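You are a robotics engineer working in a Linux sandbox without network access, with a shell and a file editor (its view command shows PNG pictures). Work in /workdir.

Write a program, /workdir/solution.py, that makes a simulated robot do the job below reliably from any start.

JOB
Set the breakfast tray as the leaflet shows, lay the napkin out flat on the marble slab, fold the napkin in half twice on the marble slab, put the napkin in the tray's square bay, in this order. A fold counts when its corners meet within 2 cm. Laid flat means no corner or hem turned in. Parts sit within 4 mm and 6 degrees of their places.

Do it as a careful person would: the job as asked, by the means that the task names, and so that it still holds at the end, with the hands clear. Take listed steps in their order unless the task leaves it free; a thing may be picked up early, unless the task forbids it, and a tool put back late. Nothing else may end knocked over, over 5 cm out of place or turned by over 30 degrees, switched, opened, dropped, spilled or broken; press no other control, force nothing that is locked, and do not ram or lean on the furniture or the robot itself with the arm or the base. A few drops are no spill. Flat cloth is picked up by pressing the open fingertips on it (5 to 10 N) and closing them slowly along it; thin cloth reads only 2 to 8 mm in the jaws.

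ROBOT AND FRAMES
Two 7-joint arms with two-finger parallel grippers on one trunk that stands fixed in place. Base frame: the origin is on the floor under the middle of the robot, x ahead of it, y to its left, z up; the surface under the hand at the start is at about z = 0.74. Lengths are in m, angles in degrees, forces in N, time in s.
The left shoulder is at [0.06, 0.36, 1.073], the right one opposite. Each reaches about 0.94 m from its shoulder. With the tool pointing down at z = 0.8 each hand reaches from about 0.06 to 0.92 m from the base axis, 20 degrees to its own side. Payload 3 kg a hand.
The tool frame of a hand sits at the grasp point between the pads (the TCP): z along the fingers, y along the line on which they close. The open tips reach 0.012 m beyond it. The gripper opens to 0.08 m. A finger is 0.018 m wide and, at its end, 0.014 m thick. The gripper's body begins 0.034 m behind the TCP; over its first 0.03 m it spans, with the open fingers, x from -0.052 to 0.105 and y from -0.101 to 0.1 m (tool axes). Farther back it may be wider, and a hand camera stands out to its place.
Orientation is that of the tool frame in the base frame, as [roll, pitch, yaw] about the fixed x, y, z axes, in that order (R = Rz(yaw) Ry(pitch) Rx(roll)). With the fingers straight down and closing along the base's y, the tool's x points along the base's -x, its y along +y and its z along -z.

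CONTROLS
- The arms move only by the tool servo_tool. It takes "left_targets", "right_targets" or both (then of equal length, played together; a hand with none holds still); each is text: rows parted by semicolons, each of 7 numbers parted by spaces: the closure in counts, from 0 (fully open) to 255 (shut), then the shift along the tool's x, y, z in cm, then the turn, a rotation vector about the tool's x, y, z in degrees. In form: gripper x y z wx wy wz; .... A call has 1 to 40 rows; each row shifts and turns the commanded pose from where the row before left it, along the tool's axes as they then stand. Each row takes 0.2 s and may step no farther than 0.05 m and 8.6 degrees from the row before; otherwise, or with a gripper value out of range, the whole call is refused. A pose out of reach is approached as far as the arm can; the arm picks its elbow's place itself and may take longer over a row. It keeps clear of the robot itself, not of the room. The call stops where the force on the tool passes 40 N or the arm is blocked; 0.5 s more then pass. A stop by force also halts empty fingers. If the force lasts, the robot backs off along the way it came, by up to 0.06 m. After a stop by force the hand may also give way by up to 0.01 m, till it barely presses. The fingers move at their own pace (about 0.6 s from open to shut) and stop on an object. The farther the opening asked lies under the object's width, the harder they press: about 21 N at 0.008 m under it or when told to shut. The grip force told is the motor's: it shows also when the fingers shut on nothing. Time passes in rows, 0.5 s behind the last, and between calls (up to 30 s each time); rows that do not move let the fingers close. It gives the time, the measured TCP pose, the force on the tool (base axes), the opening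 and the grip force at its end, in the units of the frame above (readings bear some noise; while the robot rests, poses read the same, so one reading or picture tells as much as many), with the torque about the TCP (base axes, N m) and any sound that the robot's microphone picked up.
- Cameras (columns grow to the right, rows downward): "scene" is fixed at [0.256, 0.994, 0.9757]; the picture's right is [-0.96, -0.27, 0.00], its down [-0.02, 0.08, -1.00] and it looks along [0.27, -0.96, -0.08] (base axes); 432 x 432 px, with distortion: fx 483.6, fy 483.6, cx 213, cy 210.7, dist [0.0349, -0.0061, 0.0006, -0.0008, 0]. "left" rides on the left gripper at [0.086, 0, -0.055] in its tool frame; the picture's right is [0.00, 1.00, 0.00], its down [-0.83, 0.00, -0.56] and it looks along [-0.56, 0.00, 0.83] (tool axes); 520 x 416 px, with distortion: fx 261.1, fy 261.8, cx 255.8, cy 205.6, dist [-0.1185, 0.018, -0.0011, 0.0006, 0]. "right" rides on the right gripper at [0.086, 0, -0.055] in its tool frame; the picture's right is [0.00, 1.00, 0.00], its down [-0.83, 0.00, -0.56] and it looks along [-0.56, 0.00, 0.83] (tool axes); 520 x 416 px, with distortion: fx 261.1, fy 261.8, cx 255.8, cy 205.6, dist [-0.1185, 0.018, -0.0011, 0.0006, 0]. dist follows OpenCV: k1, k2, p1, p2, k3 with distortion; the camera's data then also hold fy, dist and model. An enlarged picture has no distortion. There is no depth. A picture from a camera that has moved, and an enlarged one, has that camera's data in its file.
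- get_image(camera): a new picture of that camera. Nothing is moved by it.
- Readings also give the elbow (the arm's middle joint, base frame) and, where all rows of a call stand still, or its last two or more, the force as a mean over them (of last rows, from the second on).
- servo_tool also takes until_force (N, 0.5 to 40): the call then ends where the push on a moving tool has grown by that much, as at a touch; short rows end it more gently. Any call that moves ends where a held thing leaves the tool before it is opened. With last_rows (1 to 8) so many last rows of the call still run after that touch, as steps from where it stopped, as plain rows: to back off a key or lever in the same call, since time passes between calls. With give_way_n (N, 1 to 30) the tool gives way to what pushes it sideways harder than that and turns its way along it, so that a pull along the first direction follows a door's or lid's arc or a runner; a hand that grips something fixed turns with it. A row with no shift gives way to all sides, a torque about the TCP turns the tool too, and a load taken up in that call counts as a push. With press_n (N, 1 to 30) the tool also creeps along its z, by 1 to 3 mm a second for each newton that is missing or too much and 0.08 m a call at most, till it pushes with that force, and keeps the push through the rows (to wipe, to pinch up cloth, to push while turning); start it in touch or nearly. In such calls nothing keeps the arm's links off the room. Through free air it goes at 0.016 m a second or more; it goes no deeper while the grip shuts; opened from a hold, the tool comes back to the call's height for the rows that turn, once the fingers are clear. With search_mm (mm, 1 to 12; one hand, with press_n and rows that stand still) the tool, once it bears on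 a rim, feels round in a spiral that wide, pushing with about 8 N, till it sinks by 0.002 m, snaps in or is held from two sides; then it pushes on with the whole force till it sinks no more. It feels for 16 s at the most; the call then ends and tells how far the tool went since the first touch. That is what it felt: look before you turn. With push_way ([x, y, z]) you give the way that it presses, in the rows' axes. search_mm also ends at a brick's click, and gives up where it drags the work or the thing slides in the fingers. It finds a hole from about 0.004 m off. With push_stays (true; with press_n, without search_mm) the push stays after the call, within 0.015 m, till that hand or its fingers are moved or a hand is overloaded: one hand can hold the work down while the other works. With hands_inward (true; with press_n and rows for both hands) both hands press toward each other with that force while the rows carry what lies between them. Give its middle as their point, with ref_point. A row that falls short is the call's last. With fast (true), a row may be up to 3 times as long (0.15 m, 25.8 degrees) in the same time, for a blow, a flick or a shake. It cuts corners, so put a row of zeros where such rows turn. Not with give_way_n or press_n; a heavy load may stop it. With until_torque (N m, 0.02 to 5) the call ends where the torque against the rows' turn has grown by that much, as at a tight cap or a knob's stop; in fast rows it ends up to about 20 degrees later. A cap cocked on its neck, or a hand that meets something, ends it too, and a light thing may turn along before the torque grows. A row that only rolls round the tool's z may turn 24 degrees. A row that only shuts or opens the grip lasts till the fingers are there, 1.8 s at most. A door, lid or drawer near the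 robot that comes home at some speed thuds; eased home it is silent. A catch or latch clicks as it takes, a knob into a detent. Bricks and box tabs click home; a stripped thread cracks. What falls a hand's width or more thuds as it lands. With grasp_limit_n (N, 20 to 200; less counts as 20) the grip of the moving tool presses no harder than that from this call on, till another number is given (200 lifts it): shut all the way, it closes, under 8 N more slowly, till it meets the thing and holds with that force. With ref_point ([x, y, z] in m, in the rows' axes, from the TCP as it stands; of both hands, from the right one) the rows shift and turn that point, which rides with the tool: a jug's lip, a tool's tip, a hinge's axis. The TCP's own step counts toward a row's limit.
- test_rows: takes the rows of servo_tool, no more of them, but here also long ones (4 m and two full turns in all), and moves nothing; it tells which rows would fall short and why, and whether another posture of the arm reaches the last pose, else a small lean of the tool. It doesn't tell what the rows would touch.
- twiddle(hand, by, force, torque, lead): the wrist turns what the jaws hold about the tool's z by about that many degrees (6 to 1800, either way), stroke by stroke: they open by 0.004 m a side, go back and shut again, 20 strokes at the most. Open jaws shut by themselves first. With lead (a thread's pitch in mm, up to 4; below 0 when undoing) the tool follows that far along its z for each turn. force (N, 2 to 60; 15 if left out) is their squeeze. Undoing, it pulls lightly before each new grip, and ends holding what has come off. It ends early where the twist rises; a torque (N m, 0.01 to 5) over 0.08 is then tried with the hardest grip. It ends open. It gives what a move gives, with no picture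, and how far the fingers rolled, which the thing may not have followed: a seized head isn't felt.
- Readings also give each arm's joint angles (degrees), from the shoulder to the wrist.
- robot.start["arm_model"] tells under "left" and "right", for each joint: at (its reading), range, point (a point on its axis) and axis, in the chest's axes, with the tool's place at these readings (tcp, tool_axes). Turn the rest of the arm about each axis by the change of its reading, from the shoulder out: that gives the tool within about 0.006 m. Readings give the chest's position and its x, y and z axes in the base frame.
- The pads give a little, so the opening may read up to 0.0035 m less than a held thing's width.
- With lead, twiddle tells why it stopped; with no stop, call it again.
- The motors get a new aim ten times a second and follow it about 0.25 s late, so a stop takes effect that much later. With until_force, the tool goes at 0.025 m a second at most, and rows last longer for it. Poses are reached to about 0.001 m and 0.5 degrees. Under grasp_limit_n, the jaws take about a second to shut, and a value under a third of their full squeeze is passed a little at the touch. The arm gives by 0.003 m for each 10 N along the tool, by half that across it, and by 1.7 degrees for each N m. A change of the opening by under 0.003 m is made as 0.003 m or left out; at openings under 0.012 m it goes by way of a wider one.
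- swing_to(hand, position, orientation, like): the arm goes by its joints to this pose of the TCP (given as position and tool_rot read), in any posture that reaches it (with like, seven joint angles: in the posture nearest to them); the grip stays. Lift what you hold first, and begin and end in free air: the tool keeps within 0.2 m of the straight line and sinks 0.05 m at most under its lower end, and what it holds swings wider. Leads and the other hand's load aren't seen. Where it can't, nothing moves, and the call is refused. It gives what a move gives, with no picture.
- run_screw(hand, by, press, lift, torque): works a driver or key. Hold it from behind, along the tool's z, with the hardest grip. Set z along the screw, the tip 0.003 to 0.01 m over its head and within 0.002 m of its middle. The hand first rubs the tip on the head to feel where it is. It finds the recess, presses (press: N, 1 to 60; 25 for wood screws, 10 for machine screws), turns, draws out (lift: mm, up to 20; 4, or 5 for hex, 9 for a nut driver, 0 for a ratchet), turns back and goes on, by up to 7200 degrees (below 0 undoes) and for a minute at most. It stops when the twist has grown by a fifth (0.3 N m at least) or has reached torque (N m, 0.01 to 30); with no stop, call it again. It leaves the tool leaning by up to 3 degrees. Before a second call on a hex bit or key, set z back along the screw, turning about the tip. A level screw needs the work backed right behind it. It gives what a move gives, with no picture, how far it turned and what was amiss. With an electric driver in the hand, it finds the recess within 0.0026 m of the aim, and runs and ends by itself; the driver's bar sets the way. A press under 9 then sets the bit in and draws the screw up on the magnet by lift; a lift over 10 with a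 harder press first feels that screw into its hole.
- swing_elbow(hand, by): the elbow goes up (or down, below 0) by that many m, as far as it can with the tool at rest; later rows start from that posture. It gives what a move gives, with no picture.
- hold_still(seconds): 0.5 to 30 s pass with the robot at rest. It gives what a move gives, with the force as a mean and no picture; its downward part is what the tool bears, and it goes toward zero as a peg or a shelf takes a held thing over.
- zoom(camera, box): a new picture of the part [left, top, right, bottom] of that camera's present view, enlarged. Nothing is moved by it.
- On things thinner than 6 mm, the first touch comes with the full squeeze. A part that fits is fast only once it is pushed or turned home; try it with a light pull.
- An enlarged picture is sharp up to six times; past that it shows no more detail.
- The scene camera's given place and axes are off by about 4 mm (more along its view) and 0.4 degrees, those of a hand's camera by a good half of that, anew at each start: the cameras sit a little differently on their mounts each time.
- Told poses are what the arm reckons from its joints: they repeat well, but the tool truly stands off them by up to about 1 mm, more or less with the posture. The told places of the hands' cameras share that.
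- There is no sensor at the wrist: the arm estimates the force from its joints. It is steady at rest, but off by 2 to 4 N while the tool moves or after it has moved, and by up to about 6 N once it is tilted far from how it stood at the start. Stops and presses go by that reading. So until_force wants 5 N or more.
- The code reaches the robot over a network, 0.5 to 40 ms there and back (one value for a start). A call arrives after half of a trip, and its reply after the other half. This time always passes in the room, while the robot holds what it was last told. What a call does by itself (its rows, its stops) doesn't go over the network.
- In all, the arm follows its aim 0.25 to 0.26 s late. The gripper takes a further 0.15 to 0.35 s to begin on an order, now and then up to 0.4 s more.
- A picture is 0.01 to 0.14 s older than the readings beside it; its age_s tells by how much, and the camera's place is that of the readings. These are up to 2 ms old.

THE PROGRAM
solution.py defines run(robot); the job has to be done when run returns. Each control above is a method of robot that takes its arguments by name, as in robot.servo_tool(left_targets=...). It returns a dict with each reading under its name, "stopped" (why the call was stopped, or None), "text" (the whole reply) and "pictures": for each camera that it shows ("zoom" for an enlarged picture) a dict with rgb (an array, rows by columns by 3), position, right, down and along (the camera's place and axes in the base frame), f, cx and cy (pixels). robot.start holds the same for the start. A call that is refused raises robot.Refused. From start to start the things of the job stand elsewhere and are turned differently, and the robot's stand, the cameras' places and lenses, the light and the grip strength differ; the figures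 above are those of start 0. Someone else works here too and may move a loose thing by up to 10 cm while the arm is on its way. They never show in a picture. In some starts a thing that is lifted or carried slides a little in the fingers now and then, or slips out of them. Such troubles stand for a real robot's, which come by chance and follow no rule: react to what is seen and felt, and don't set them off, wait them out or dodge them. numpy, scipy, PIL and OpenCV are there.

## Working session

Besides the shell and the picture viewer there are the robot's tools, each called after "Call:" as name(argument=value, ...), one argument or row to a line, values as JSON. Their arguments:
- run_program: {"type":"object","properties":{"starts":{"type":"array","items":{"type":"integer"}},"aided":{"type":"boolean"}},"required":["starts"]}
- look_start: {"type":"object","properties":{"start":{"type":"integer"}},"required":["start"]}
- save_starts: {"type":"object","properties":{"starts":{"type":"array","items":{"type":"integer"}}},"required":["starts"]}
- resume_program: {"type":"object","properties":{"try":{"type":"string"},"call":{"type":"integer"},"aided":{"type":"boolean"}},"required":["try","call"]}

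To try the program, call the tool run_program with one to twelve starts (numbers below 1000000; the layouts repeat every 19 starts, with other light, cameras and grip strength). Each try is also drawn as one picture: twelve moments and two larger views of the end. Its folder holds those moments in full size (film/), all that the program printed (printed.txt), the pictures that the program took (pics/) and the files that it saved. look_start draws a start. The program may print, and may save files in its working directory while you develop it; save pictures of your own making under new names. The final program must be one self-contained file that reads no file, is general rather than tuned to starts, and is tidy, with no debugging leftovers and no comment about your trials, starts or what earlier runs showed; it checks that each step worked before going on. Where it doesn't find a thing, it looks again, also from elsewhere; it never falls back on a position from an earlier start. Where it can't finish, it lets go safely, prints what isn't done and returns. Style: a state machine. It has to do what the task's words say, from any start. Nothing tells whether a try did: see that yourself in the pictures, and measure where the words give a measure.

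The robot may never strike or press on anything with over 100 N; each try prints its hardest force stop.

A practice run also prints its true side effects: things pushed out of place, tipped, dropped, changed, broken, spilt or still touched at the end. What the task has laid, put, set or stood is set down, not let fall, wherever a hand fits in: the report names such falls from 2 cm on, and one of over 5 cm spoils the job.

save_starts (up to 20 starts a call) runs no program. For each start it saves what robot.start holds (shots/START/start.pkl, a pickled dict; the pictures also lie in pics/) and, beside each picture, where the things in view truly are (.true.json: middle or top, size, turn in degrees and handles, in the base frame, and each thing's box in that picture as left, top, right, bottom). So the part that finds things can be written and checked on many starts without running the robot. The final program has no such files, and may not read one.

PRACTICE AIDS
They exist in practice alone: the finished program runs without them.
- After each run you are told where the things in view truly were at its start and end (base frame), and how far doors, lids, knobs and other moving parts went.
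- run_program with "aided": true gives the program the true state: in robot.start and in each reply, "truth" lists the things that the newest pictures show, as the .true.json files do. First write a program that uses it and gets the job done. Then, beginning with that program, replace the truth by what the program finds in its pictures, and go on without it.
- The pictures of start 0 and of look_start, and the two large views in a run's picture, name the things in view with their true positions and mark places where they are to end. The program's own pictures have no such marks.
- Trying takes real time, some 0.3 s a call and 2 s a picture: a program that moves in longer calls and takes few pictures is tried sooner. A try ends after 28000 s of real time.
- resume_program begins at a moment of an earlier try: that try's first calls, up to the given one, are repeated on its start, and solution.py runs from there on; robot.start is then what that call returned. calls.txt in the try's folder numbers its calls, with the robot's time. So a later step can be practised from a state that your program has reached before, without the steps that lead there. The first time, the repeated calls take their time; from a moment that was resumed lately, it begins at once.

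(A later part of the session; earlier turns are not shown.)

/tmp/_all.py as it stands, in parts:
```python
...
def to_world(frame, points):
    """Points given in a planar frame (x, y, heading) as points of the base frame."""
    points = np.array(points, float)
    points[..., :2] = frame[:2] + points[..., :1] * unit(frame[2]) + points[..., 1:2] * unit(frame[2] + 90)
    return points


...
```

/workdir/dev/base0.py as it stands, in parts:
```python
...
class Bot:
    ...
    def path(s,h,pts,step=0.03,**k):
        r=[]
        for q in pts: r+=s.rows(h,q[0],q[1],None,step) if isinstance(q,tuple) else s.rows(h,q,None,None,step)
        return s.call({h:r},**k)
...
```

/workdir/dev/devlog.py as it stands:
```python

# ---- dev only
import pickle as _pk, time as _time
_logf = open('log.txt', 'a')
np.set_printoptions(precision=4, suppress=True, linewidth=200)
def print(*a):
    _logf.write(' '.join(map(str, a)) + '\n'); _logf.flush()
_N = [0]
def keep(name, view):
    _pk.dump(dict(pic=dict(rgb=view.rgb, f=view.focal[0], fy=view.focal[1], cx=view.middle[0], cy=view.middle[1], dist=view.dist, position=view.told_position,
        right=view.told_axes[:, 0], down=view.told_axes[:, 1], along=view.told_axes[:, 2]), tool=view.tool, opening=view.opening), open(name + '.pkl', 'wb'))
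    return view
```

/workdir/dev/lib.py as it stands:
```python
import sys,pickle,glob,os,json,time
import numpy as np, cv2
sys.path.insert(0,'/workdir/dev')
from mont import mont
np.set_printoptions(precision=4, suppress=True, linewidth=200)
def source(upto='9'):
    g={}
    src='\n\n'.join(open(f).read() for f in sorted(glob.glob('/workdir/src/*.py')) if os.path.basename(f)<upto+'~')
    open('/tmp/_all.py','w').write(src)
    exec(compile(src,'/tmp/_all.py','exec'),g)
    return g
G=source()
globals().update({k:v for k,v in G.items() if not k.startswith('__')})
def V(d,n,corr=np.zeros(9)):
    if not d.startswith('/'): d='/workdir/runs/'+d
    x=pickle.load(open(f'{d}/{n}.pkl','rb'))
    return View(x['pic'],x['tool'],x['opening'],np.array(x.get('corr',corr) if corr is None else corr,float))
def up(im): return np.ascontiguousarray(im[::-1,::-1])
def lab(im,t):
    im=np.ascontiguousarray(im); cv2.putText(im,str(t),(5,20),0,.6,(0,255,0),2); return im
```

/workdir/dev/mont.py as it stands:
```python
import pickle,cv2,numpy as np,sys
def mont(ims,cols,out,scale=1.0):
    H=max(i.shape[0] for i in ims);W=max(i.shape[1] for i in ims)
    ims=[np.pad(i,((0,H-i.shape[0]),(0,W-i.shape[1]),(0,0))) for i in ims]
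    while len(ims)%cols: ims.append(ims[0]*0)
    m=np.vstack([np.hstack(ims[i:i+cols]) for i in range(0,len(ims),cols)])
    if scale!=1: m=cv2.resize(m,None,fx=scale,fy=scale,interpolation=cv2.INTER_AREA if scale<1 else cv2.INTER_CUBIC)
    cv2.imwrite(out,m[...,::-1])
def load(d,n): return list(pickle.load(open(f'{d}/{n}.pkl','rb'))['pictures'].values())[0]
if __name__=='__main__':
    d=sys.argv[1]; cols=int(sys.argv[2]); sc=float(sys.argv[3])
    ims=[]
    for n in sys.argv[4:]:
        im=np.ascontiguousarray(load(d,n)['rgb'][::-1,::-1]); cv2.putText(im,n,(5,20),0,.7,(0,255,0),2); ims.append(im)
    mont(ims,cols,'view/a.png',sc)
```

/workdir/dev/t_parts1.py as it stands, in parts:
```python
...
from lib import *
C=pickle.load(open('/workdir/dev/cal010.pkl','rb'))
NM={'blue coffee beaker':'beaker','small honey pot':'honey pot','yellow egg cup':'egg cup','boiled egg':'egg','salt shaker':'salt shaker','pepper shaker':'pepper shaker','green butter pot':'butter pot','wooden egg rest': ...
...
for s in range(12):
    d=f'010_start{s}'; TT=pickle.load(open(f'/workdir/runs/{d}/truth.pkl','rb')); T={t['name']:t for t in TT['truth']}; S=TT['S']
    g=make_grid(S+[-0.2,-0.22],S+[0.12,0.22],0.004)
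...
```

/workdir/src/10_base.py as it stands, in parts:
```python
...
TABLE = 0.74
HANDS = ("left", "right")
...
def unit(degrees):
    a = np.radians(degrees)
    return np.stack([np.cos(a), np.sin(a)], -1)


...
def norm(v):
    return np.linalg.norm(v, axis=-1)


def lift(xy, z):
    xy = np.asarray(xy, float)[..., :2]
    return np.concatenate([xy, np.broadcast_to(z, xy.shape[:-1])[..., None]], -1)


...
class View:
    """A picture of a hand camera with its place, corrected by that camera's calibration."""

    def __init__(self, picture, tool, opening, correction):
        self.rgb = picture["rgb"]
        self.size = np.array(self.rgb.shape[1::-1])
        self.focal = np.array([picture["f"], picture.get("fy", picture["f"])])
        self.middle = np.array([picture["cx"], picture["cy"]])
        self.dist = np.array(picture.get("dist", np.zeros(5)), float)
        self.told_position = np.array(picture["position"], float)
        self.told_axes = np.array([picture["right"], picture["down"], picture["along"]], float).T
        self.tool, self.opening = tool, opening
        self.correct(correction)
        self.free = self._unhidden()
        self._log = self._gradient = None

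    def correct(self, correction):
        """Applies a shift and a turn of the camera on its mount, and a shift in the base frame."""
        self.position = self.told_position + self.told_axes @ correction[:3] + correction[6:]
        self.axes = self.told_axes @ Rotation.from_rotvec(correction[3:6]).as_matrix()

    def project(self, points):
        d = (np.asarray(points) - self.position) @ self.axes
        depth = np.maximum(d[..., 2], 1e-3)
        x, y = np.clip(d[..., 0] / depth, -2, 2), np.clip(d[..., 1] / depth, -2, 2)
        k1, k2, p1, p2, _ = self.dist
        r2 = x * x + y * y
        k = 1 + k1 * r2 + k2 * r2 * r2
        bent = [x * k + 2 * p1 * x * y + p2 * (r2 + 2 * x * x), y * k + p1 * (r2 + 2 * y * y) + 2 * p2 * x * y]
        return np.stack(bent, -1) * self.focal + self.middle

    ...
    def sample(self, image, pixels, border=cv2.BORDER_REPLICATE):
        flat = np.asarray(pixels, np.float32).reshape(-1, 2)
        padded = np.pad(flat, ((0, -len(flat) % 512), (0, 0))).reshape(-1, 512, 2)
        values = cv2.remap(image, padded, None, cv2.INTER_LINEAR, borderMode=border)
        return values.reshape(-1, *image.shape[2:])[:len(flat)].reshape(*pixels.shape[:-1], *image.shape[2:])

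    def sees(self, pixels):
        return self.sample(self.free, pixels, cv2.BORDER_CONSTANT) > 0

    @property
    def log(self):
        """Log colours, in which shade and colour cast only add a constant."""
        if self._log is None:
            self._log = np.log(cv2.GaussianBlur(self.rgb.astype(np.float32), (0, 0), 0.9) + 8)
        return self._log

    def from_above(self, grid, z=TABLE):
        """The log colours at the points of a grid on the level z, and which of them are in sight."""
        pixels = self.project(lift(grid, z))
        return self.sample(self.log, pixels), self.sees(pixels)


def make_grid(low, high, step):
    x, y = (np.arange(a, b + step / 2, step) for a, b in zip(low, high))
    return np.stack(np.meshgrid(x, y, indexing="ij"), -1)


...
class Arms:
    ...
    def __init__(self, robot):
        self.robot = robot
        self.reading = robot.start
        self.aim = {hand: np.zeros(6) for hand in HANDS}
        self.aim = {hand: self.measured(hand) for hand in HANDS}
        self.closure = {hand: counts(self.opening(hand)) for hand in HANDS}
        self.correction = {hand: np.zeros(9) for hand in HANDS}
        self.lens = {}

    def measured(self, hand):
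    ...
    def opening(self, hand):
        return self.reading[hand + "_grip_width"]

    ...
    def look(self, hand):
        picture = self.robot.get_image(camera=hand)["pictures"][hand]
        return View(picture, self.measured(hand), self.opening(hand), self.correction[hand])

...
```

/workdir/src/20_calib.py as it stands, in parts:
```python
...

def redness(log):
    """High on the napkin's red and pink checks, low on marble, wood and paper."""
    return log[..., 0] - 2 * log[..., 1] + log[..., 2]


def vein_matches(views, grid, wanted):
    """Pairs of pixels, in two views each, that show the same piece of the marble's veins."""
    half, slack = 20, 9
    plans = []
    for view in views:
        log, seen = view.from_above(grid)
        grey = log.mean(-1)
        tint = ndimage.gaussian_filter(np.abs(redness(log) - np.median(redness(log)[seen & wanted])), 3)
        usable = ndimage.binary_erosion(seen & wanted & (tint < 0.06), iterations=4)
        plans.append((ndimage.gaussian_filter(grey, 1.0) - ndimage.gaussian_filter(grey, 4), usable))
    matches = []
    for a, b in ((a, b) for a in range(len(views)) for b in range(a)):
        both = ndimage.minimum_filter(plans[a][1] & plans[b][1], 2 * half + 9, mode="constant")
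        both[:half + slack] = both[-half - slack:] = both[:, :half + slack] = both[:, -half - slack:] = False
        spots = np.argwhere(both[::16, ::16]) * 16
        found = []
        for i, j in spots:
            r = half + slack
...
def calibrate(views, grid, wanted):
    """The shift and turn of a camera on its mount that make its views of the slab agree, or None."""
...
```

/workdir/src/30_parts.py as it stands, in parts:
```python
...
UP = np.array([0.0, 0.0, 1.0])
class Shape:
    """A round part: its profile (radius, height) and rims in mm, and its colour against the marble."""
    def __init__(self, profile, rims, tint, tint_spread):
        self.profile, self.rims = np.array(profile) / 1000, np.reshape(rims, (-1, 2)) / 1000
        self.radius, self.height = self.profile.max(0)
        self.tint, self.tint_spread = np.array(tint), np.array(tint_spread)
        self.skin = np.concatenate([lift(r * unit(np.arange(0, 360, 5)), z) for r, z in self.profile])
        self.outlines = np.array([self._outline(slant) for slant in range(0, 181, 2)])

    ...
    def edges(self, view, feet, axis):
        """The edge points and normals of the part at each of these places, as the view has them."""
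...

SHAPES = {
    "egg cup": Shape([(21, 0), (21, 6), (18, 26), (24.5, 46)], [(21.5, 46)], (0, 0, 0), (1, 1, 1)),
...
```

View /workdir/view/a.png

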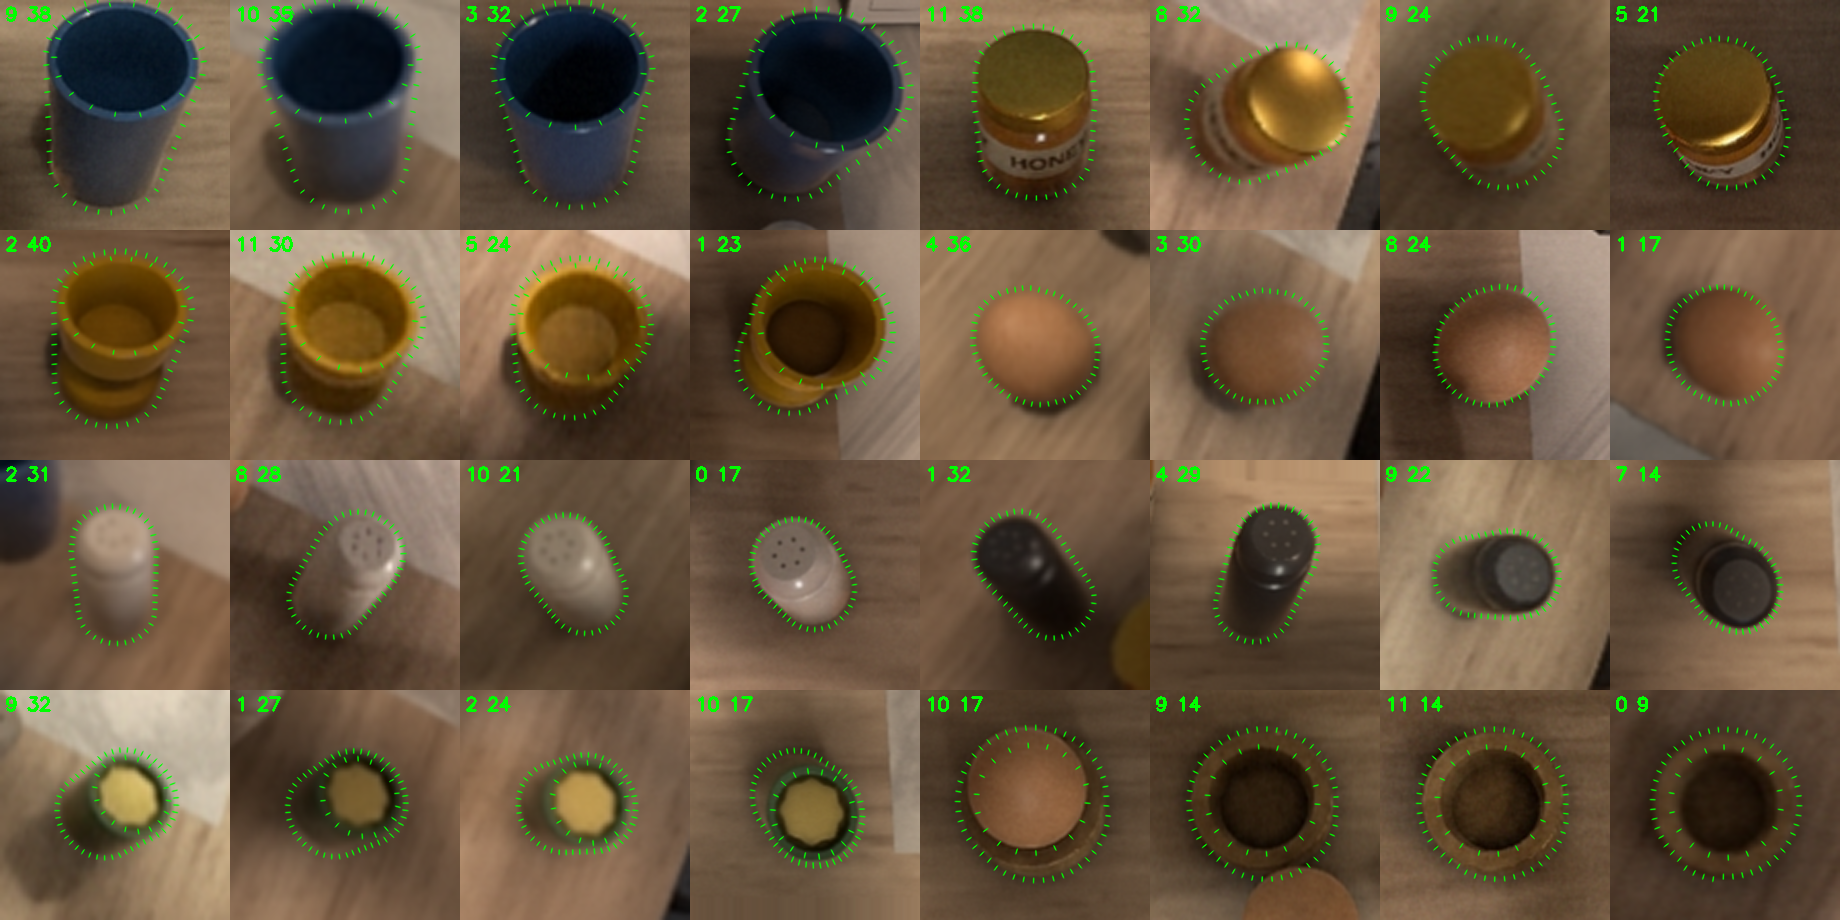

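```bash
cd /workdir; python3 - <<'E'
s=open('src/10_base.py').read()
s=s.replace('''    def __init__(self, picture, tool, opening, correction):
        self.rgb = picture["rgb"]''','''    def __init__(self, picture, tool, opening, correction, white=(0.11, 0.12)):
        self.rgb, self.white = picture["rgb"], white''')
s=s.replace('''        self._log = self._gradient = None
''','''        log = np.log(cv2.GaussianBlur(self.rgb.astype(np.float32), (0, 0), 0.9) + 8)
        red, green, blue = np.moveaxis(log, -1, 0)
        self.tones = np.float32(np.stack([red - green - white[0], green - blue - white[1], log.mean(-1)], -1))
''')
s=s.replace('''    @property
    def log(self):
        """Log colours, in which shade and colour cast only add a constant."""
        if self._log is None:
            self._log = np.log(cv2.GaussianBlur(self.rgb.astype(np.float32), (0, 0), 0.9) + 8)
        return self._log

    def from_above(self, grid, z=TABLE):
        """The log colours at the points of a grid on the level z, and which of them are in sight."""
        pixels = self.project(lift(grid, z))
        return self.sample(self.log, pixels), self.sees(pixels)
''','''    def tones_at(self, points):
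        """The tones at these points, and which of the points are in sight."""
        pixels = self.project(points)
        return self.sample(self.tones, pixels), self.sees(pixels)

    def contrast(self, points, normals, reach):
        """How plainly an edge shows across each point, from 0 to 1, and which of the points are in sight."""
        (inner, seen), (outer, seen_too) = (self.tones_at(points + s * reach * normals) for s in (-1, 1))
        step = norm((inner - outer) * np.float32([2.5, 2.0, 1.0]))
        return step / (step + 0.2), seen & seen_too
''')
s=s.replace('''    """A picture of a hand camera with its place, corrected by that camera's calibration."""
''','''    """A picture of a hand camera with its place, corrected by that camera's calibration.

    Its tones are the logs of red over green and of green over blue, both zero on marble, and of the brightness.
    """
''')
s=s.replace("        self.lens = {}\n","        self.white = {hand: np.array([0.11, 0.12]) for hand in HANDS}\n        self.lens = {}\n")
s=s.replace("self.opening(hand), self.correction[hand])","self.opening(hand), self.correction[hand], self.white[hand])")
s=s.replace("def __init__(self, picture, tool, opening, correction, white=(0.11, 0.12)):","def __init__(self, picture, tool, opening, correction, white):")
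s=s.replace('''        d = (np.asarray(points) - self.position) @ self.axes
''','''        d = np.float32((np.asarray(points) - self.position) @ self.axes)
''').replace("k1, k2, p1, p2, _ = self.dist\n","k1, k2, p1, p2, _ = self.dist.tolist()\n")
open('src/10_base.py','w').write(s)

s=open('src/20_calib.py').read()
s=s.replace('''def redness(log):
    """High on the napkin's red and pink checks, low on marble, wood and paper."""
    return log[..., 0] - 2 * log[..., 1] + log[..., 2]
''','''def redness(tones):
    """High on the napkin's red and pink checks, about zero on marble, wood and paper."""
    return tones[..., 0] - tones[..., 1]


def marble_tint(views, grid):
    """The colour cast of a camera, from its views of the slab."""
    tones = np.concatenate([t[seen] for t, seen in (view.tones_at(lift(grid, TABLE)) for view in views)])
    return views[0].white + np.median(tones[redness(tones) < np.median(redness(tones)) + 0.01, :2], 0)
''')
s=s.replace('''        log, seen = view.from_above(grid)
        grey = log.mean(-1)
        tint = ndimage.gaussian_filter(np.abs(redness(log) - np.median(redness(log)[seen & wanted])), 3)
        usable = ndimage.binary_erosion(seen & wanted & (tint < 0.06), iterations=4)
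''','''        tones, seen = view.tones_at(lift(grid, TABLE))
        grey = tones[..., 2]
        tint = ndimage.gaussian_filter(norm(tones[..., :2] - np.median(tones[seen, :2], 0)), 3)
        usable = ndimage.binary_erosion(seen & (tint < 0.06), iterations=4)
''').replace("grid, wanted","grid")
open('src/20_calib.py','w').write(s)

s=open('src/30_parts.py').read()
s=s[:s.index('SHAPES = {')]
s=s.rstrip()+'''

    def colour_match(self, view, points, normals, feet, axis):
        """How well the colours within the outline suit the part, from 0 to 1."""
        top = (feet + axis * self.height * 0.85)[:, None]
        inside, seen = view.tones_at(top + (points[:, :48:4] - top) * np.tile([0.3, 0.6, 0.85], 4)[:, None])
        around = view.tones_at(points[:, :48:4] + 0.006 * normals[:, :48:4])[0]
        tone = np.sum(inside * seen[..., None], 1) / np.maximum(seen.sum(1), 1)[:, None]
        tone[:, 2] -= np.median(around[..., 2], 1)
        return 1 / (1 + (norm((tone - self.tint) / self.tint_spread) / 2.2) ** 4)

    def score(self, views, feet, axis, reach, coloured=True):
        """How well the part at each of these places agrees with the views, from 0 to 1."""
        total, weight = np.zeros(len(feet)), np.zeros(len(feet))
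        for view in views:
            points, normals = self.edges(view, feet, axis)
            contrast, seen = view.contrast(points, normals, reach)
            share = np.sum(contrast * seen, 1) / seen.shape[1]
            total += share * self.colour_match(view, points, normals, feet, axis) if coloured else share
            weight += seen.mean(1)
        return total / np.maximum(weight, 0.7)

    def likely(self, views, feet, most=1200):
        """The places at which some view shows about the part's colour."""
        misfit = np.full(len(feet), np.inf)
        ring = lift(unit(np.arange(0, 360, 90)), 0.0)
        for view in views:
            top = (feet + UP * self.height * 0.85)[:, None]
            inside, seen = view.tones_at(top + ring * self.radius * 0.6)
            around = view.tones_at(top + ring * (self.radius + 0.012))[0]
            tone = inside.mean(1) - np.median(around, 1) * [0, 0, 1]
            off = norm((tone - self.tint) / self.tint_spread) - 3 * np.minimum(norm(tone - [0, 0, 1] * tone), 0)
            misfit = np.minimum(misfit, np.where(seen.all(1), off, np.inf))
        return feet[np.argsort(misfit)[:most]]

    def refine(self, views, foot, axis=UP, steps=(0.001, 0.0004, 0.00015)):
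        """The place near this one, on the same level, at which the edges fit best."""
        for step in steps:
            feet = foot + lift(make_grid((-3, -3), (3, 3), 1).reshape(-1, 2) * step, 0.0)
            foot = feet[self.score(views, feet, axis, max(0.0007, 1.5 * step), coloured=False).argmax()]
        return foot

    def find(self, views, feet):
        """The best of these places for the upright part, and its score."""
        feet = self.likely(views, feet)
        foot = self.refine(views, feet[self.score(views, feet, UP, 0.003).argmax()])
        return foot, self.score(views, foot[None], UP, 0.002)[0]


SHAKER = [(14, 0), (15, 2), (15, 46), (14, 53), (10.5, 58)]
EGG = [(6, 0), (12, 3), (17, 9), (20, 16), (21, 23), (20, 32), (17, 41), (12, 49), (7, 52.5), (2, 54)]
SHAPES = {
    "egg cup": Shape([(21, 0), (21, 6), (24.5, 46)], [(21.5, 46)], (0.25, 1.1, -0.5), (0.07, 0.3, 0.5)),
    "egg": Shape(EGG, [], (0.25, 0.26, 0.0), (0.035, 0.04, 0.4)),
    "honey pot": Shape([(20, 0), (22, 3), (22, 37), (20.5, 51), (19.5, 52)], [], (0.19, 0.8, -0.2), (0.08, 0.16, 0.4)),
    "beaker": Shape([(23, 0), (27.5, 66)], [(24.5, 66)], (-0.42, -0.4, -1.1), (0.15, 0.12, 0.6)),
    "butter pot": Shape([(17, 0), (17, 28)], [(14, 28)], (0.04, 0.44, -0.2), (0.05, 0.1, 0.3)),
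    "salt shaker": Shape(SHAKER, [], (0.02, 0.02, 0.4), (0.04, 0.05, 0.25)),
    "pepper shaker": Shape(SHAKER, [], (0.03, 0.0, -0.65), (0.05, 0.06, 0.3)),
    "egg rest": Shape([(27, 0), (27, 18)], [(20, 18)], (0.21, 0.34, -0.45), (0.06, 0.08, 0.35)),
}
'''
s=s.replace(" - 3 * np.minimum(norm(tone - [0, 0, 1] * tone), 0)","")
open('src/30_parts.py','w').write(s)
s=open('dev/lib.py').read()
s=s[:s.index('def V(')]+'''def V(d,n,cw=None):
    if not d.startswith('/'): d='/workdir/runs/'+d
    x=pickle.load(open(f'{d}/{n}.pkl','rb'))
    if cw is None: cw=x.get('cw',(np.zeros(9),np.array([.11,.12])))
    return View(x['pic'],x['tool'],x['opening'],*cw)
NM={'blue coffee beaker':'beaker','small honey pot':'honey pot','yellow egg cup':'egg cup','boiled egg':'egg','salt shaker':'salt shaker','pepper shaker':'pepper shaker','green butter pot':'butter pot','wooden egg rest':'egg rest'}
'''+s[s.index('def up('):]
open('dev/lib.py','w').write(s)
s=open('dev/devlog.py').read().replace("opening=view.opening)","opening=view.opening, cw=(view.correction, view.white))")
open('dev/devlog.py','w').write(s)
s=open('src/10_base.py').read().replace('''        self.position = self.told_position + self.told_axes @ correction[:3]''','''        self.correction = correction
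        self.position = self.told_position + self.told_axes @ correction[:3]''')
open('src/10_base.py','w').write(s)
E
cat > dev/t_cal.py <<'E'
import sys; sys.path.insert(0,'/workdir/dev')
from lib import *
C={}
for s in range(12):
    d=f'010_start{s}'; T=pickle.load(open(f'/workdir/runs/{d}/truth.pkl','rb')); S=T['S']
    grid=make_grid(S+[-0.2,-0.22],S+[0.12,0.22],0.001)
    for h,names in (('right','r1 r2 r3 r4'),('left','l1 l2 l3 l4')):
        vs=[V(d,n) for n in names.split()]
        c=calibrate(vs,grid); C[s,h]=(c,marble_tint(vs,grid[::4,::4]))
        print(s,h,None if c is None else (np.round(c[:3]*1000,1),np.round(np.degrees(c[3:6]),2)),C[s,h][1])
pickle.dump(C,open('/workdir/dev/cal010.pkl','wb'))
E
python3 dev/t_cal.py | head -6
cat > dev/t_parts2.py <<'E'
import sys; sys.path.insert(0,'/workdir/dev')
from lib import *
C=pickle.load(open('/workdir/dev/cal010.pkl','rb'))
R={n:[] for n in NM}
for s in range(12):
    d=f'010_start{s}'; TT=pickle.load(open(f'/workdir/runs/{d}/truth.pkl','rb')); T={t['name']:t for t in TT['truth']}; S=TT['S']
    vs=[V(d,n,C[s,'left']) for n in sys.argv[1:]]
    feet=lift(make_grid(S+[-0.22,0.1],S+[0.36,0.5],0.003).reshape(-1,2),TABLE)
    t=time.time(); o=[]
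    for n in NM:
        sh=SHAPES[NM[n]]; foot,sc=sh.find(vs,feet)
        f2,sc2=sh.find(vs,feet[norm(feet-foot)>0.04])
        e=(foot[:2]-T[n]['centre'][:2])*1000 if n in T else np.array([np.nan]*2)
        o.append(f'{sc:.2f}/{sc2:.2f} {norm(e):5.1f}')
    print(s,' | '.join(o),f'{time.time()-t:.1f}s')
E
python3 dev/t_parts2.py p0 p1 p2
```

```text
0 right (array([-0.6, -3.2,  4.9]), array([-0.14, -0.25,  0.23])) [0.1124 0.0934]
0 left (array([ 0.8, -1. , -0.5]), array([-0.05,  0.06, -0.15])) [0.1081 0.0891]
1 right (array([-1.2,  2.8, -0.2]), array([ 0.12, -0.18, -0.42])) [0.1194 0.1293]
1 left (array([-0.3,  2.8, -1.5]), array([ 0.03,  0.43, -0.59])) [0.1424 0.1329]
2 right (array([-2.4, -0. , -3.2]), array([-0.2 ,  0.26,  0.03])) [0.1857 0.177 ]
2 left (array([ 1.1,  2.3, -0.4]), array([ 0.06, -0.06,  0.25])) [0.144  0.1376]
0 0.69/0.05   1.1 | 0.51/0.55 151.0 | 0.81/0.41   2.1 | 0.63/0.15   0.3 | 0.66/0.40   1.1 | 0.72/0.36   0.6 | 0.67/0.18   0.7 | 0.53/0.32   0.7 2.1s
1 0.72/0.11   1.2 | 0.74/0.41   0.8 | 0.82/0.55   1.2 | 0.66/0.12   2.1 | 0.53/0.40   1.2 | 0.51/0.39   1.6 | 0.69/0.25   1.2 | 0.55/0.34   0.7 2.0s
2 0.71/0.22   1.4 | 0.71/0.52   1.2 | 0.82/0.40   1.5 | 0.62/0.16   0.4 | 0.53/0.26   0.9 | 0.64/0.35   0.7 | 0.59/0.18   0.4 | 0.57/0.28   0.3 1.9s
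3 0.71/0.14   2.1 | 0.68/0.47   1.3 | 0.62/0.52   1.8 | 0.62/0.18   3.0 | 0.54/0.42   2.9 | 0.58/0.39   3.1 | 0.62/0.16   2.8 | 0.54/0.34   2.3 1.9s
4 0.53/0.09   2.4 | 0.72/0.48   1.2 | 0.77/0.58   1.5 | 0.57/0.18   0.4 | 0.50/0.39   1.6 | 0.63/0.36   1.3 | 0.64/0.20   1.9 | 0.54/0.32   1.6 2.0s
5 0.62/0.18   2.0 | 0.73/0.52   0.6 | 0.76/0.55   1.1 | 0.63/0.18   0.9 | 0.45/0.42 336.2 | 0.54/0.41   1.2 | 0.57/0.15   nan | 0.55/0.32   nan 1.9s
6 0.71/0.08   0.7 | 0.58/0.53 211.8 | 0.74/0.41   0.6 | 0.62/0.09   1.5 | 0.63/0.43   1.2 | 0.62/0.52   1.0 | 0.61/0.18   1.5 | 0.51/0.33   nan 1.9s
7 0.49/0.07   2.4 | 0.32/0.45 283.9 | 0.79/0.16   1.2 | 0.58/0.17   0.5 | 0.48/0.44   0.1 | 0.53/0.49   0.2 | 0.69/0.40   1.1 | 0.54/0.32   0.5 1.9s
8 0.74/0.17   0.2 | 0.71/0.36   0.1 | 0.85/0.54   0.4 | 0.68/0.17   1.1 | 0.57/0.39   0.2 | 0.68/0.52   0.2 | 0.62/0.16   0.4 | 0.57/0.27   0.6 1.9s
9 0.73/0.08   0.7 | 0.68/0.47   1.1 | 0.83/0.60   1.0 | 0.53/0.23   1.4 | 0.46/0.36 324.7 | 0.70/0.38   0.6 | 0.65/0.03   0.6 | 0.36/0.39   7.2 2.0s
10 0.73/0.17   0.7 | 0.63/0.37   1.3 | 0.82/0.36   0.2 | 0.59/0.13   0.5 | 0.69/0.45   1.3 | 0.63/0.31   1.6 | 0.66/0.22   0.3 | 0.40/0.31   0.4 2.1s
11 0.74/0.14   0.5 | 0.67/0.41   0.9 | 0.82/0.45   1.6 | 0.66/0.22   1.0 | 0.59/0.43   1.4 | 0.60/0.50   1.2 | 0.70/0.18   1.9 | 0.55/0.40   0.7 1.9s
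```

```bash
cd /workdir; python3 - <<'E'
s=open('src/10_base.py').read()
a=s.index('    def contrast('); b=s.index('def make_grid')
s=s[:a]+'''    def contrast(self, points, normals, reach, sharp=False):
        """How plainly an edge shows across each point, from 0 to 1, and which of the points are in sight.

        With sharp, what goes on changing outside the edge, as in soft shade or in print, does not count.
        """
        weights = np.float32([2.5, 2.0, 1.0])
        (inner, seen), (outer, seen_too) = (self.tones_at(points + s * reach * normals) for s in (-1, 1))
        step = norm((inner - outer) * weights)
        noise = norm((self.tones_at(points + 3 * reach * normals)[0] - outer) * weights) if sharp else 0.0
        return (step - noise) / (step + noise + 0.15), seen & seen_too


'''+s[b:]
open('src/10_base.py','w').write(s)
s=open('src/30_parts.py').read()
s=s.replace('''            contrast, seen = view.contrast(points, normals, reach)
            share = np.sum(contrast * seen, 1) / seen.shape[1]
            total += share * self.colour_match(view, points, normals, feet, axis) if coloured else share
            weight += seen.mean(1)
''','''            contrast, seen = view.contrast(points, normals, reach, sharp=coloured)
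            if coloured:
                contrast, seen = contrast[:, :48], seen[:, :48]
            share = np.mean(contrast * seen, 1)
            total += share * self.colour_match(view, points, normals, feet, axis) if coloured else share
            weight += seen.mean(1)
''')
open('src/30_parts.py','w').write(s)
E
cat > dev/t_parts2.py <<'E'
import sys; sys.path.insert(0,'/workdir/dev')
from lib import *
C=pickle.load(open('/workdir/dev/cal010.pkl','rb'))
R={n:[] for n in NM}; bad=[]
for s in range(12):
    d=f'010_start{s}'; TT=pickle.load(open(f'/workdir/runs/{d}/truth.pkl','rb')); S=TT['S']
    T={}
    for f in glob.glob(f'/workdir/shots/{s}/**/*.true.json',recursive=True):
        j=json.load(open(f)); 
        for t in (j if isinstance(j,list) else j.get('things',[])): T[t['name']]=t
    T.update({t['name']:t for t in TT['truth']})
    vs=[V(d,n,C[s,'left']) for n in sys.argv[1:]]
    feet=lift(make_grid(S+[-0.22,0.1],S+[0.36,0.5],0.003).reshape(-1,2),TABLE)
    t=time.time(); o=[]
    allp=np.array([T[n]['centre'][:2] for n in NM if n in T])
    free=feet[norm(feet[:,None,:2]-allp).min(1)>0.035]
    for n in NM:
        sh=SHAPES[NM[n]]
        if n not in T: o.append(' '*15); continue
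        foot,sc=sh.find(vs,feet[norm(feet[:,:2]-T[n]['centre'][:2])<0.02])
        f2,sc2=sh.find(vs,free)
        e=(foot[:2]-T[n]['centre'][:2])*1000
        o.append(f'{sc:.2f}/{sc2:.2f} {norm(e):5.1f}')
        for f,w in ((f2,sc2>0.2),(foot,sc<0.3)):
          if w:
            ims=[]
            for v in vs:
                im=v.rgb.copy(); P,N=sh.edges(v,f[None],UP)
                for q in v.project(P[0]): cv2.circle(im,tuple(np.round(q).astype(int)),0,(0,255,0))
                ims.append(up(cv2.resize(cv2.getRectSubPix(im,(80,80),tuple(map(float,np.clip(v.project(f+[0,0,.03]),0,[519,415])))),(150,150))))
            bad.append(lab(np.hstack(ims),f'{s} {NM[n]} {"false" if f is f2 else "true"} {sc2 if f is f2 else sc:.2f}'))
    print(s,' | '.join(o),f'{time.time()-t:.1f}s')
if bad: mont(bad[:24],4,'/workdir/view/a.png')
E
python3 dev/t_parts2.py p0 p1 p2
```

```text
0 0.47/0.00   1.1 | 0.36/0.16   0.4 | 0.54/0.13   2.1 | 0.31/0.01   0.3 | 0.52/0.17   1.1 | 0.58/0.13   0.6 | 0.50/0.04   0.7 | 0.26/0.04   0.7 1.2s
1 0.49/0.02   1.5 | 0.46/0.03   0.8 | 0.63/0.01   1.2 | 0.40/0.01   2.2 | 0.38/0.15   1.2 | 0.36/0.11   1.6 | 0.51/0.06   1.2 | 0.29/0.08   0.8 1.1s
2 0.46/0.02   1.6 | 0.48/0.16   1.3 | 0.59/0.09   1.0 | 0.39/0.02   0.4 | 0.34/0.07   0.9 | 0.48/0.23   0.7 | 0.41/0.03   0.4 | 0.29/0.04   0.3 1.1s
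3 0.46/0.08   2.1 | 0.46/0.02   1.3 | 0.42/0.03   1.8 | 0.34/0.02   3.2 | 0.30/0.15   2.9 | 0.39/0.16   3.2 | 0.38/0.02   2.5 | 0.25/0.07   2.2 1.2s
4 0.36/0.01   2.4 | 0.49/0.02   1.2 | 0.53/0.01   1.5 | 0.24/0.02   0.4 | 0.33/0.16   1.6 | 0.50/0.13   1.5 | 0.46/0.05   1.9 | 0.26/0.04   1.5 1.3s
5 0.41/0.03   2.2 | 0.50/0.04   0.9 | 0.54/0.06   1.1 | 0.39/0.01   0.9 | 0.24/0.14   1.1 | 0.43/0.13   1.2 |                 |                 0.8s
6 0.47/0.01   0.9 | 0.34/0.04   0.7 | 0.51/0.05   0.7 | 0.41/0.04   1.5 | 0.48/0.15   1.2 | 0.48/0.24   0.7 | 0.41/0.03   1.4 |                 1.0s
7 0.30/0.02   2.4 | 0.38/0.03   0.4 | 0.56/0.02   1.2 | 0.27/0.03   0.3 | 0.29/0.19   0.2 | 0.39/0.12   0.5 | 0.44/0.04   1.1 | 0.25/0.03   0.5 1.2s
8 0.50/0.06   0.2 | 0.51/0.06   0.1 | 0.62/0.03   0.4 | 0.38/0.05   1.1 | 0.36/0.16   0.2 | 0.54/0.14   0.2 | 0.45/0.03   0.4 | 0.32/0.08   0.7 1.2s
9 0.52/0.01   0.7 | 0.41/0.02   1.1 | 0.63/0.02   1.0 | 0.29/0.04   1.4 | 0.04/0.10   6.3 | 0.55/0.09   0.6 | 0.49/0.01   0.6 | 0.18/0.05   0.6 1.2s
10 0.50/0.02   0.7 | 0.41/0.03   1.3 | 0.63/0.02   0.2 | 0.01/0.04   4.7 | 0.57/0.19   1.3 | 0.46/0.21   1.6 | 0.45/0.05   0.3 | 0.28/0.06   0.4 1.3s
11 0.52/0.05   0.5 | 0.48/0.02   0.9 | 0.66/0.03   1.6 | 0.40/0.06   1.0 | 0.37/0.17   1.3 | 0.46/0.28   1.2 | 0.47/0.03   2.0 | 0.27/0.08   0.7 1.2s
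```

View /workdir/view/a.png

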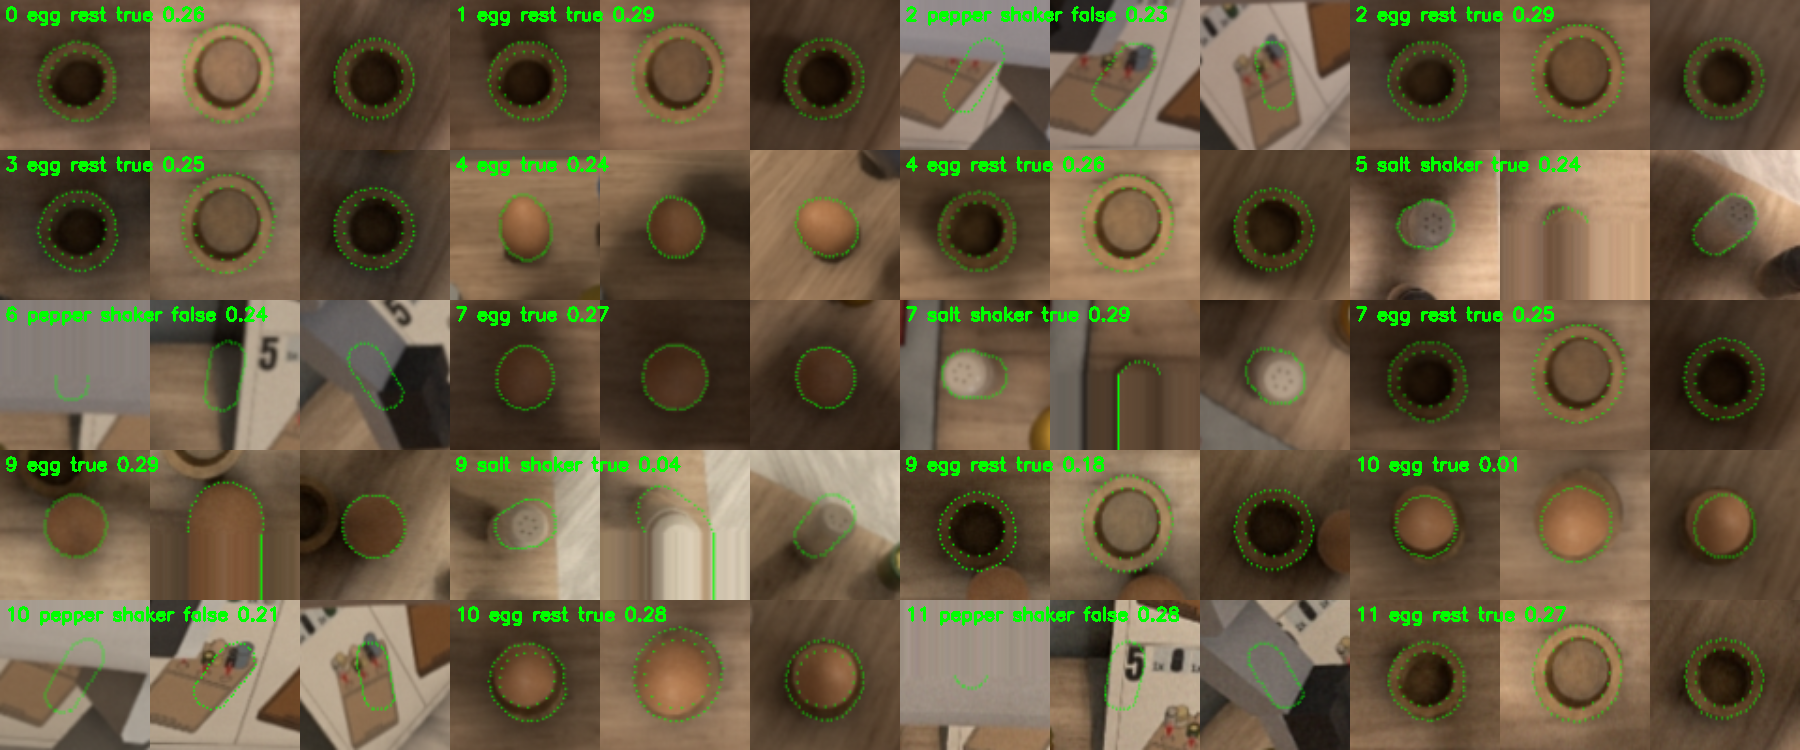

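```bash
cd /workdir; cat > dev/t_leaf0.py <<'E'
import sys; sys.path.insert(0,'/workdir/dev')
from lib import *
C=pickle.load(open('/workdir/dev/cal010.pkl','rb'))
ims=[]; tab={}
leans=np.arange(0.2,0.9,0.02); backs=np.arange(-0.102,-0.080,0.002)
for s in range(12):
    d=f'010_start{s}'; TT=pickle.load(open(f'/workdir/runs/{d}/truth.pkl','rb')); S=TT['S']; T={t['name']:t for t in TT['truth']}
    if 'breakfast leaflet' not in T: continue
    L=T['breakfast leaflet']; fr=np.array([*L['centre'][:2],L['yaw']+90])
    print(s,fr[:2]-S,fr[2],L['size'])
    for vn,h in (('r0','right'),('r1','right'),('p1','left'),('p2','left'),('l1','left')):
        v=V(d,vn,C[s,h])
        for lean in leans:
            for b in backs:
                z=np.arange(0.01,0.26,0.005)
                P=np.concatenate([np.stack([b+lean*z,0*z+y,TABLE+z],-1) for y in (-.21,.21)]); N=np.sign(P[:,1:2])*[0,1,0]
                c,seen=v.contrast(to_world(fr,P),to_world(fr*[0,0,1],N),0.002); tab[round(lean,2),round(b,3)]=tab.get((round(lean,2),round(b,3)),0)+(c*seen).sum()
    if s<4:
        for vn,h in (('r0','right'),('p1','left'),('p2','left')):
            v=V(d,vn,C[s,h]); im=v.rgb.copy()
            for a,b in [((-.0965,-.21,0),(-.0965,.21,0))]+[((-.0965,y,0),(.0965,y,.265)) for y in (-.21,.21)]+[((-.0965,y,0),(.0965,y,0)) for y in (-.21,.21)]:
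                for q in v.project(to_world(fr,np.linspace(a,b,40)+[0,0,TABLE])): cv2.circle(im,tuple(np.round(q).astype(int)),1,(0,255,0))
            ims.append(up(im)[:230])
print(sorted(tab.items(),key=lambda x:-x[1])[:6])
mont(ims,3,'/workdir/view/a.png',1.2)
E
python3 dev/t_leaf0.py
```

```text
0 [ 0.243 -0.001] -4.0 [0.42, 0.193, 0.265]
1 [0.226 0.002] 2.0 [0.42, 0.193, 0.265]
3 [0.259 0.005] -1.0 [0.42, 0.193, 0.265]
8 [0.285 0.034] 1.0 [0.42, 0.193, 0.265]
9 [ 0.269 -0.003] 4.0 [0.42, 0.193, 0.265]
11 [0.289 0.079] -1.0 [0.42, 0.193, 0.265]
[((np.float64(0.54), np.float64(-0.096)), np.float32(405.5304)), ((np.float64(0.56), np.float64(-0.098)), np.float32(403.5479)), ((np.float64(0.52), np.float64(-0.096)), np.float32(403.43024)), ((np.float64(0.52), np.float64(-0.094)), np.float32(402.77255)), ((np.float64(0.54), np.float64(-0.098)), np.float32(401.06592)), ((np.float64(0.5), np.float64(-0.094)), np.float32(398.94778))]
```

View /workdir/view/a.png

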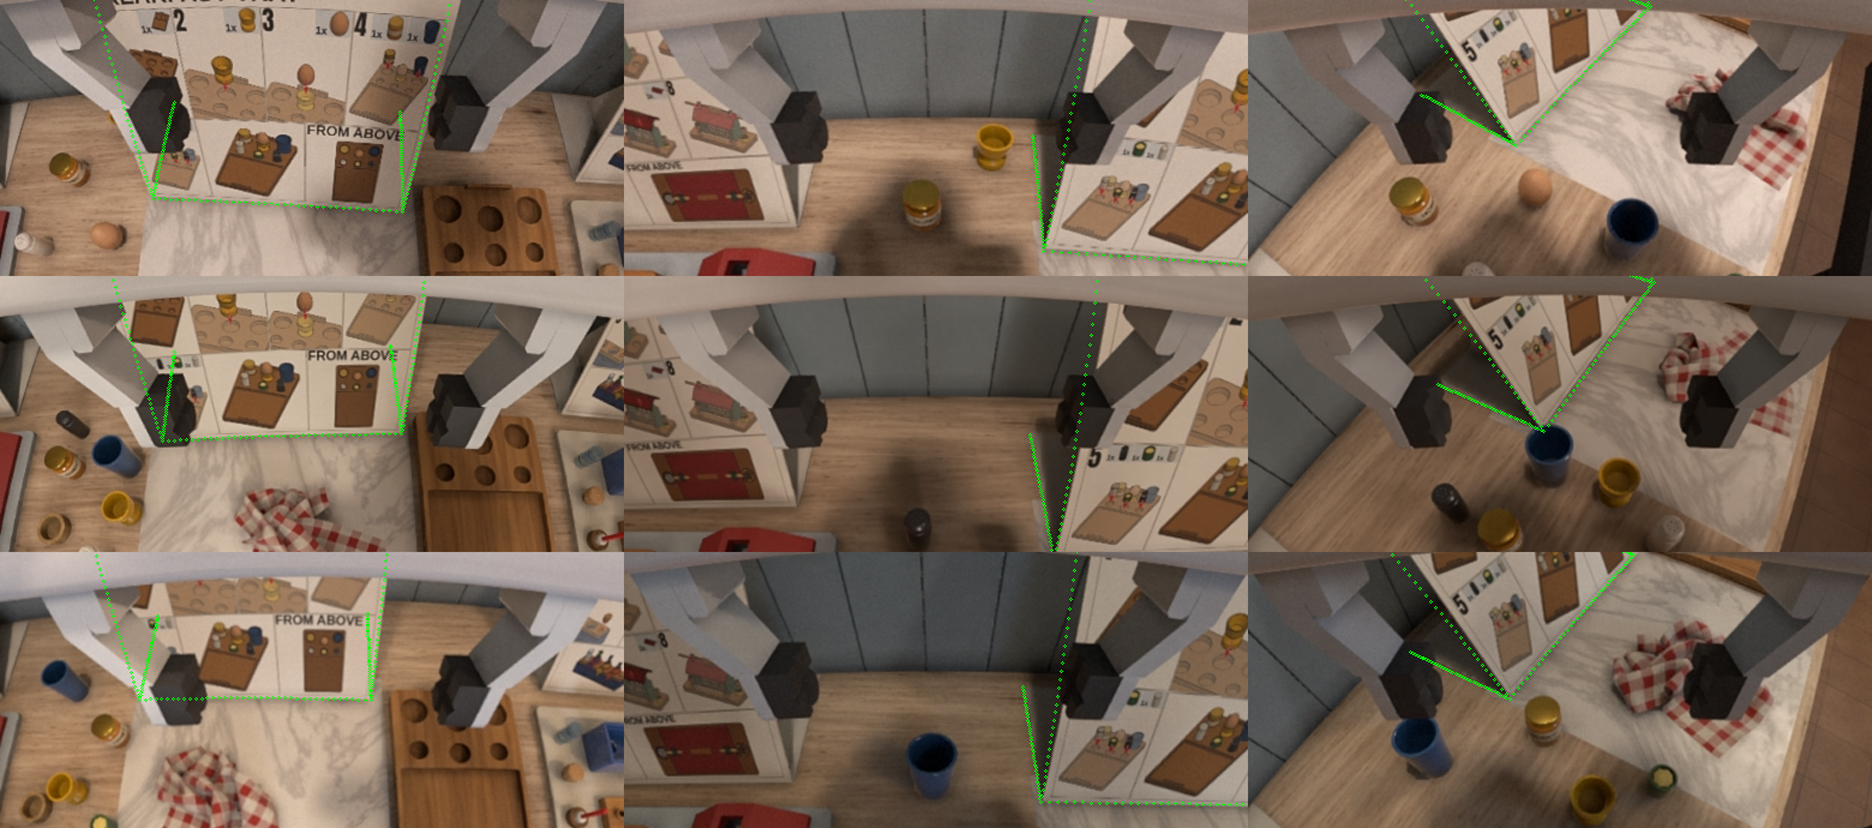

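```bash
cd /workdir
cat > dev/t_leaf1.py <<'E'
import sys; sys.path.insert(0,'/workdir/dev')
from lib import *
C=pickle.load(open('/workdir/dev/cal010.pkl','rb'))
g=make_grid((-0.02,-0.23),(0.31,0.23),0.0005); P=np.stack([-0.0965+g[...,0]*0.4695,g[...,1],TABLE+g[...,0]*0.883],-1)
acc=0;w=0
for s in (0,1,3,8,9,11):
    d=f'010_start{s}'; TT=pickle.load(open(f'/workdir/runs/{d}/truth.pkl','rb')); T={t['name']:t for t in TT['truth']}
    L=T['breakfast leaflet']; fr=np.array([*L['centre'][:2],L['yaw']+90])
    for vn,h in (('r0','right'),('r1','right'),('leaf','right'),('p1','left')):
        v=V(d,vn,C[s,h]); px=v.project(to_world(fr,P)); seen=v.sees(px)[...,None]
        acc=acc+v.sample(v.rgb,px)*seen*1.0; w=w+seen
im=up((acc/np.maximum(w,1)).astype(np.uint8))
for y in np.arange(-0.2,0.21,0.05): c=int((0.23-y)/0.0005); cv2.line(im,(c,650),(c,660),(0,255,0)); cv2.putText(im,f'{y:.2f}',(c-20,645),0,.45,(0,255,0))
for x in np.arange(0,0.3,0.05): r=int((0.31-x)/0.0005); cv2.line(im,(0,r),(10,r),(0,255,0)); cv2.putText(im,f'{x:.2f}',(10,r),0,.45,(0,255,0))
mont([im],1,'/workdir/view/a.png',1)
E
python3 dev/t_leaf1.py
```

```text
(no output)
```

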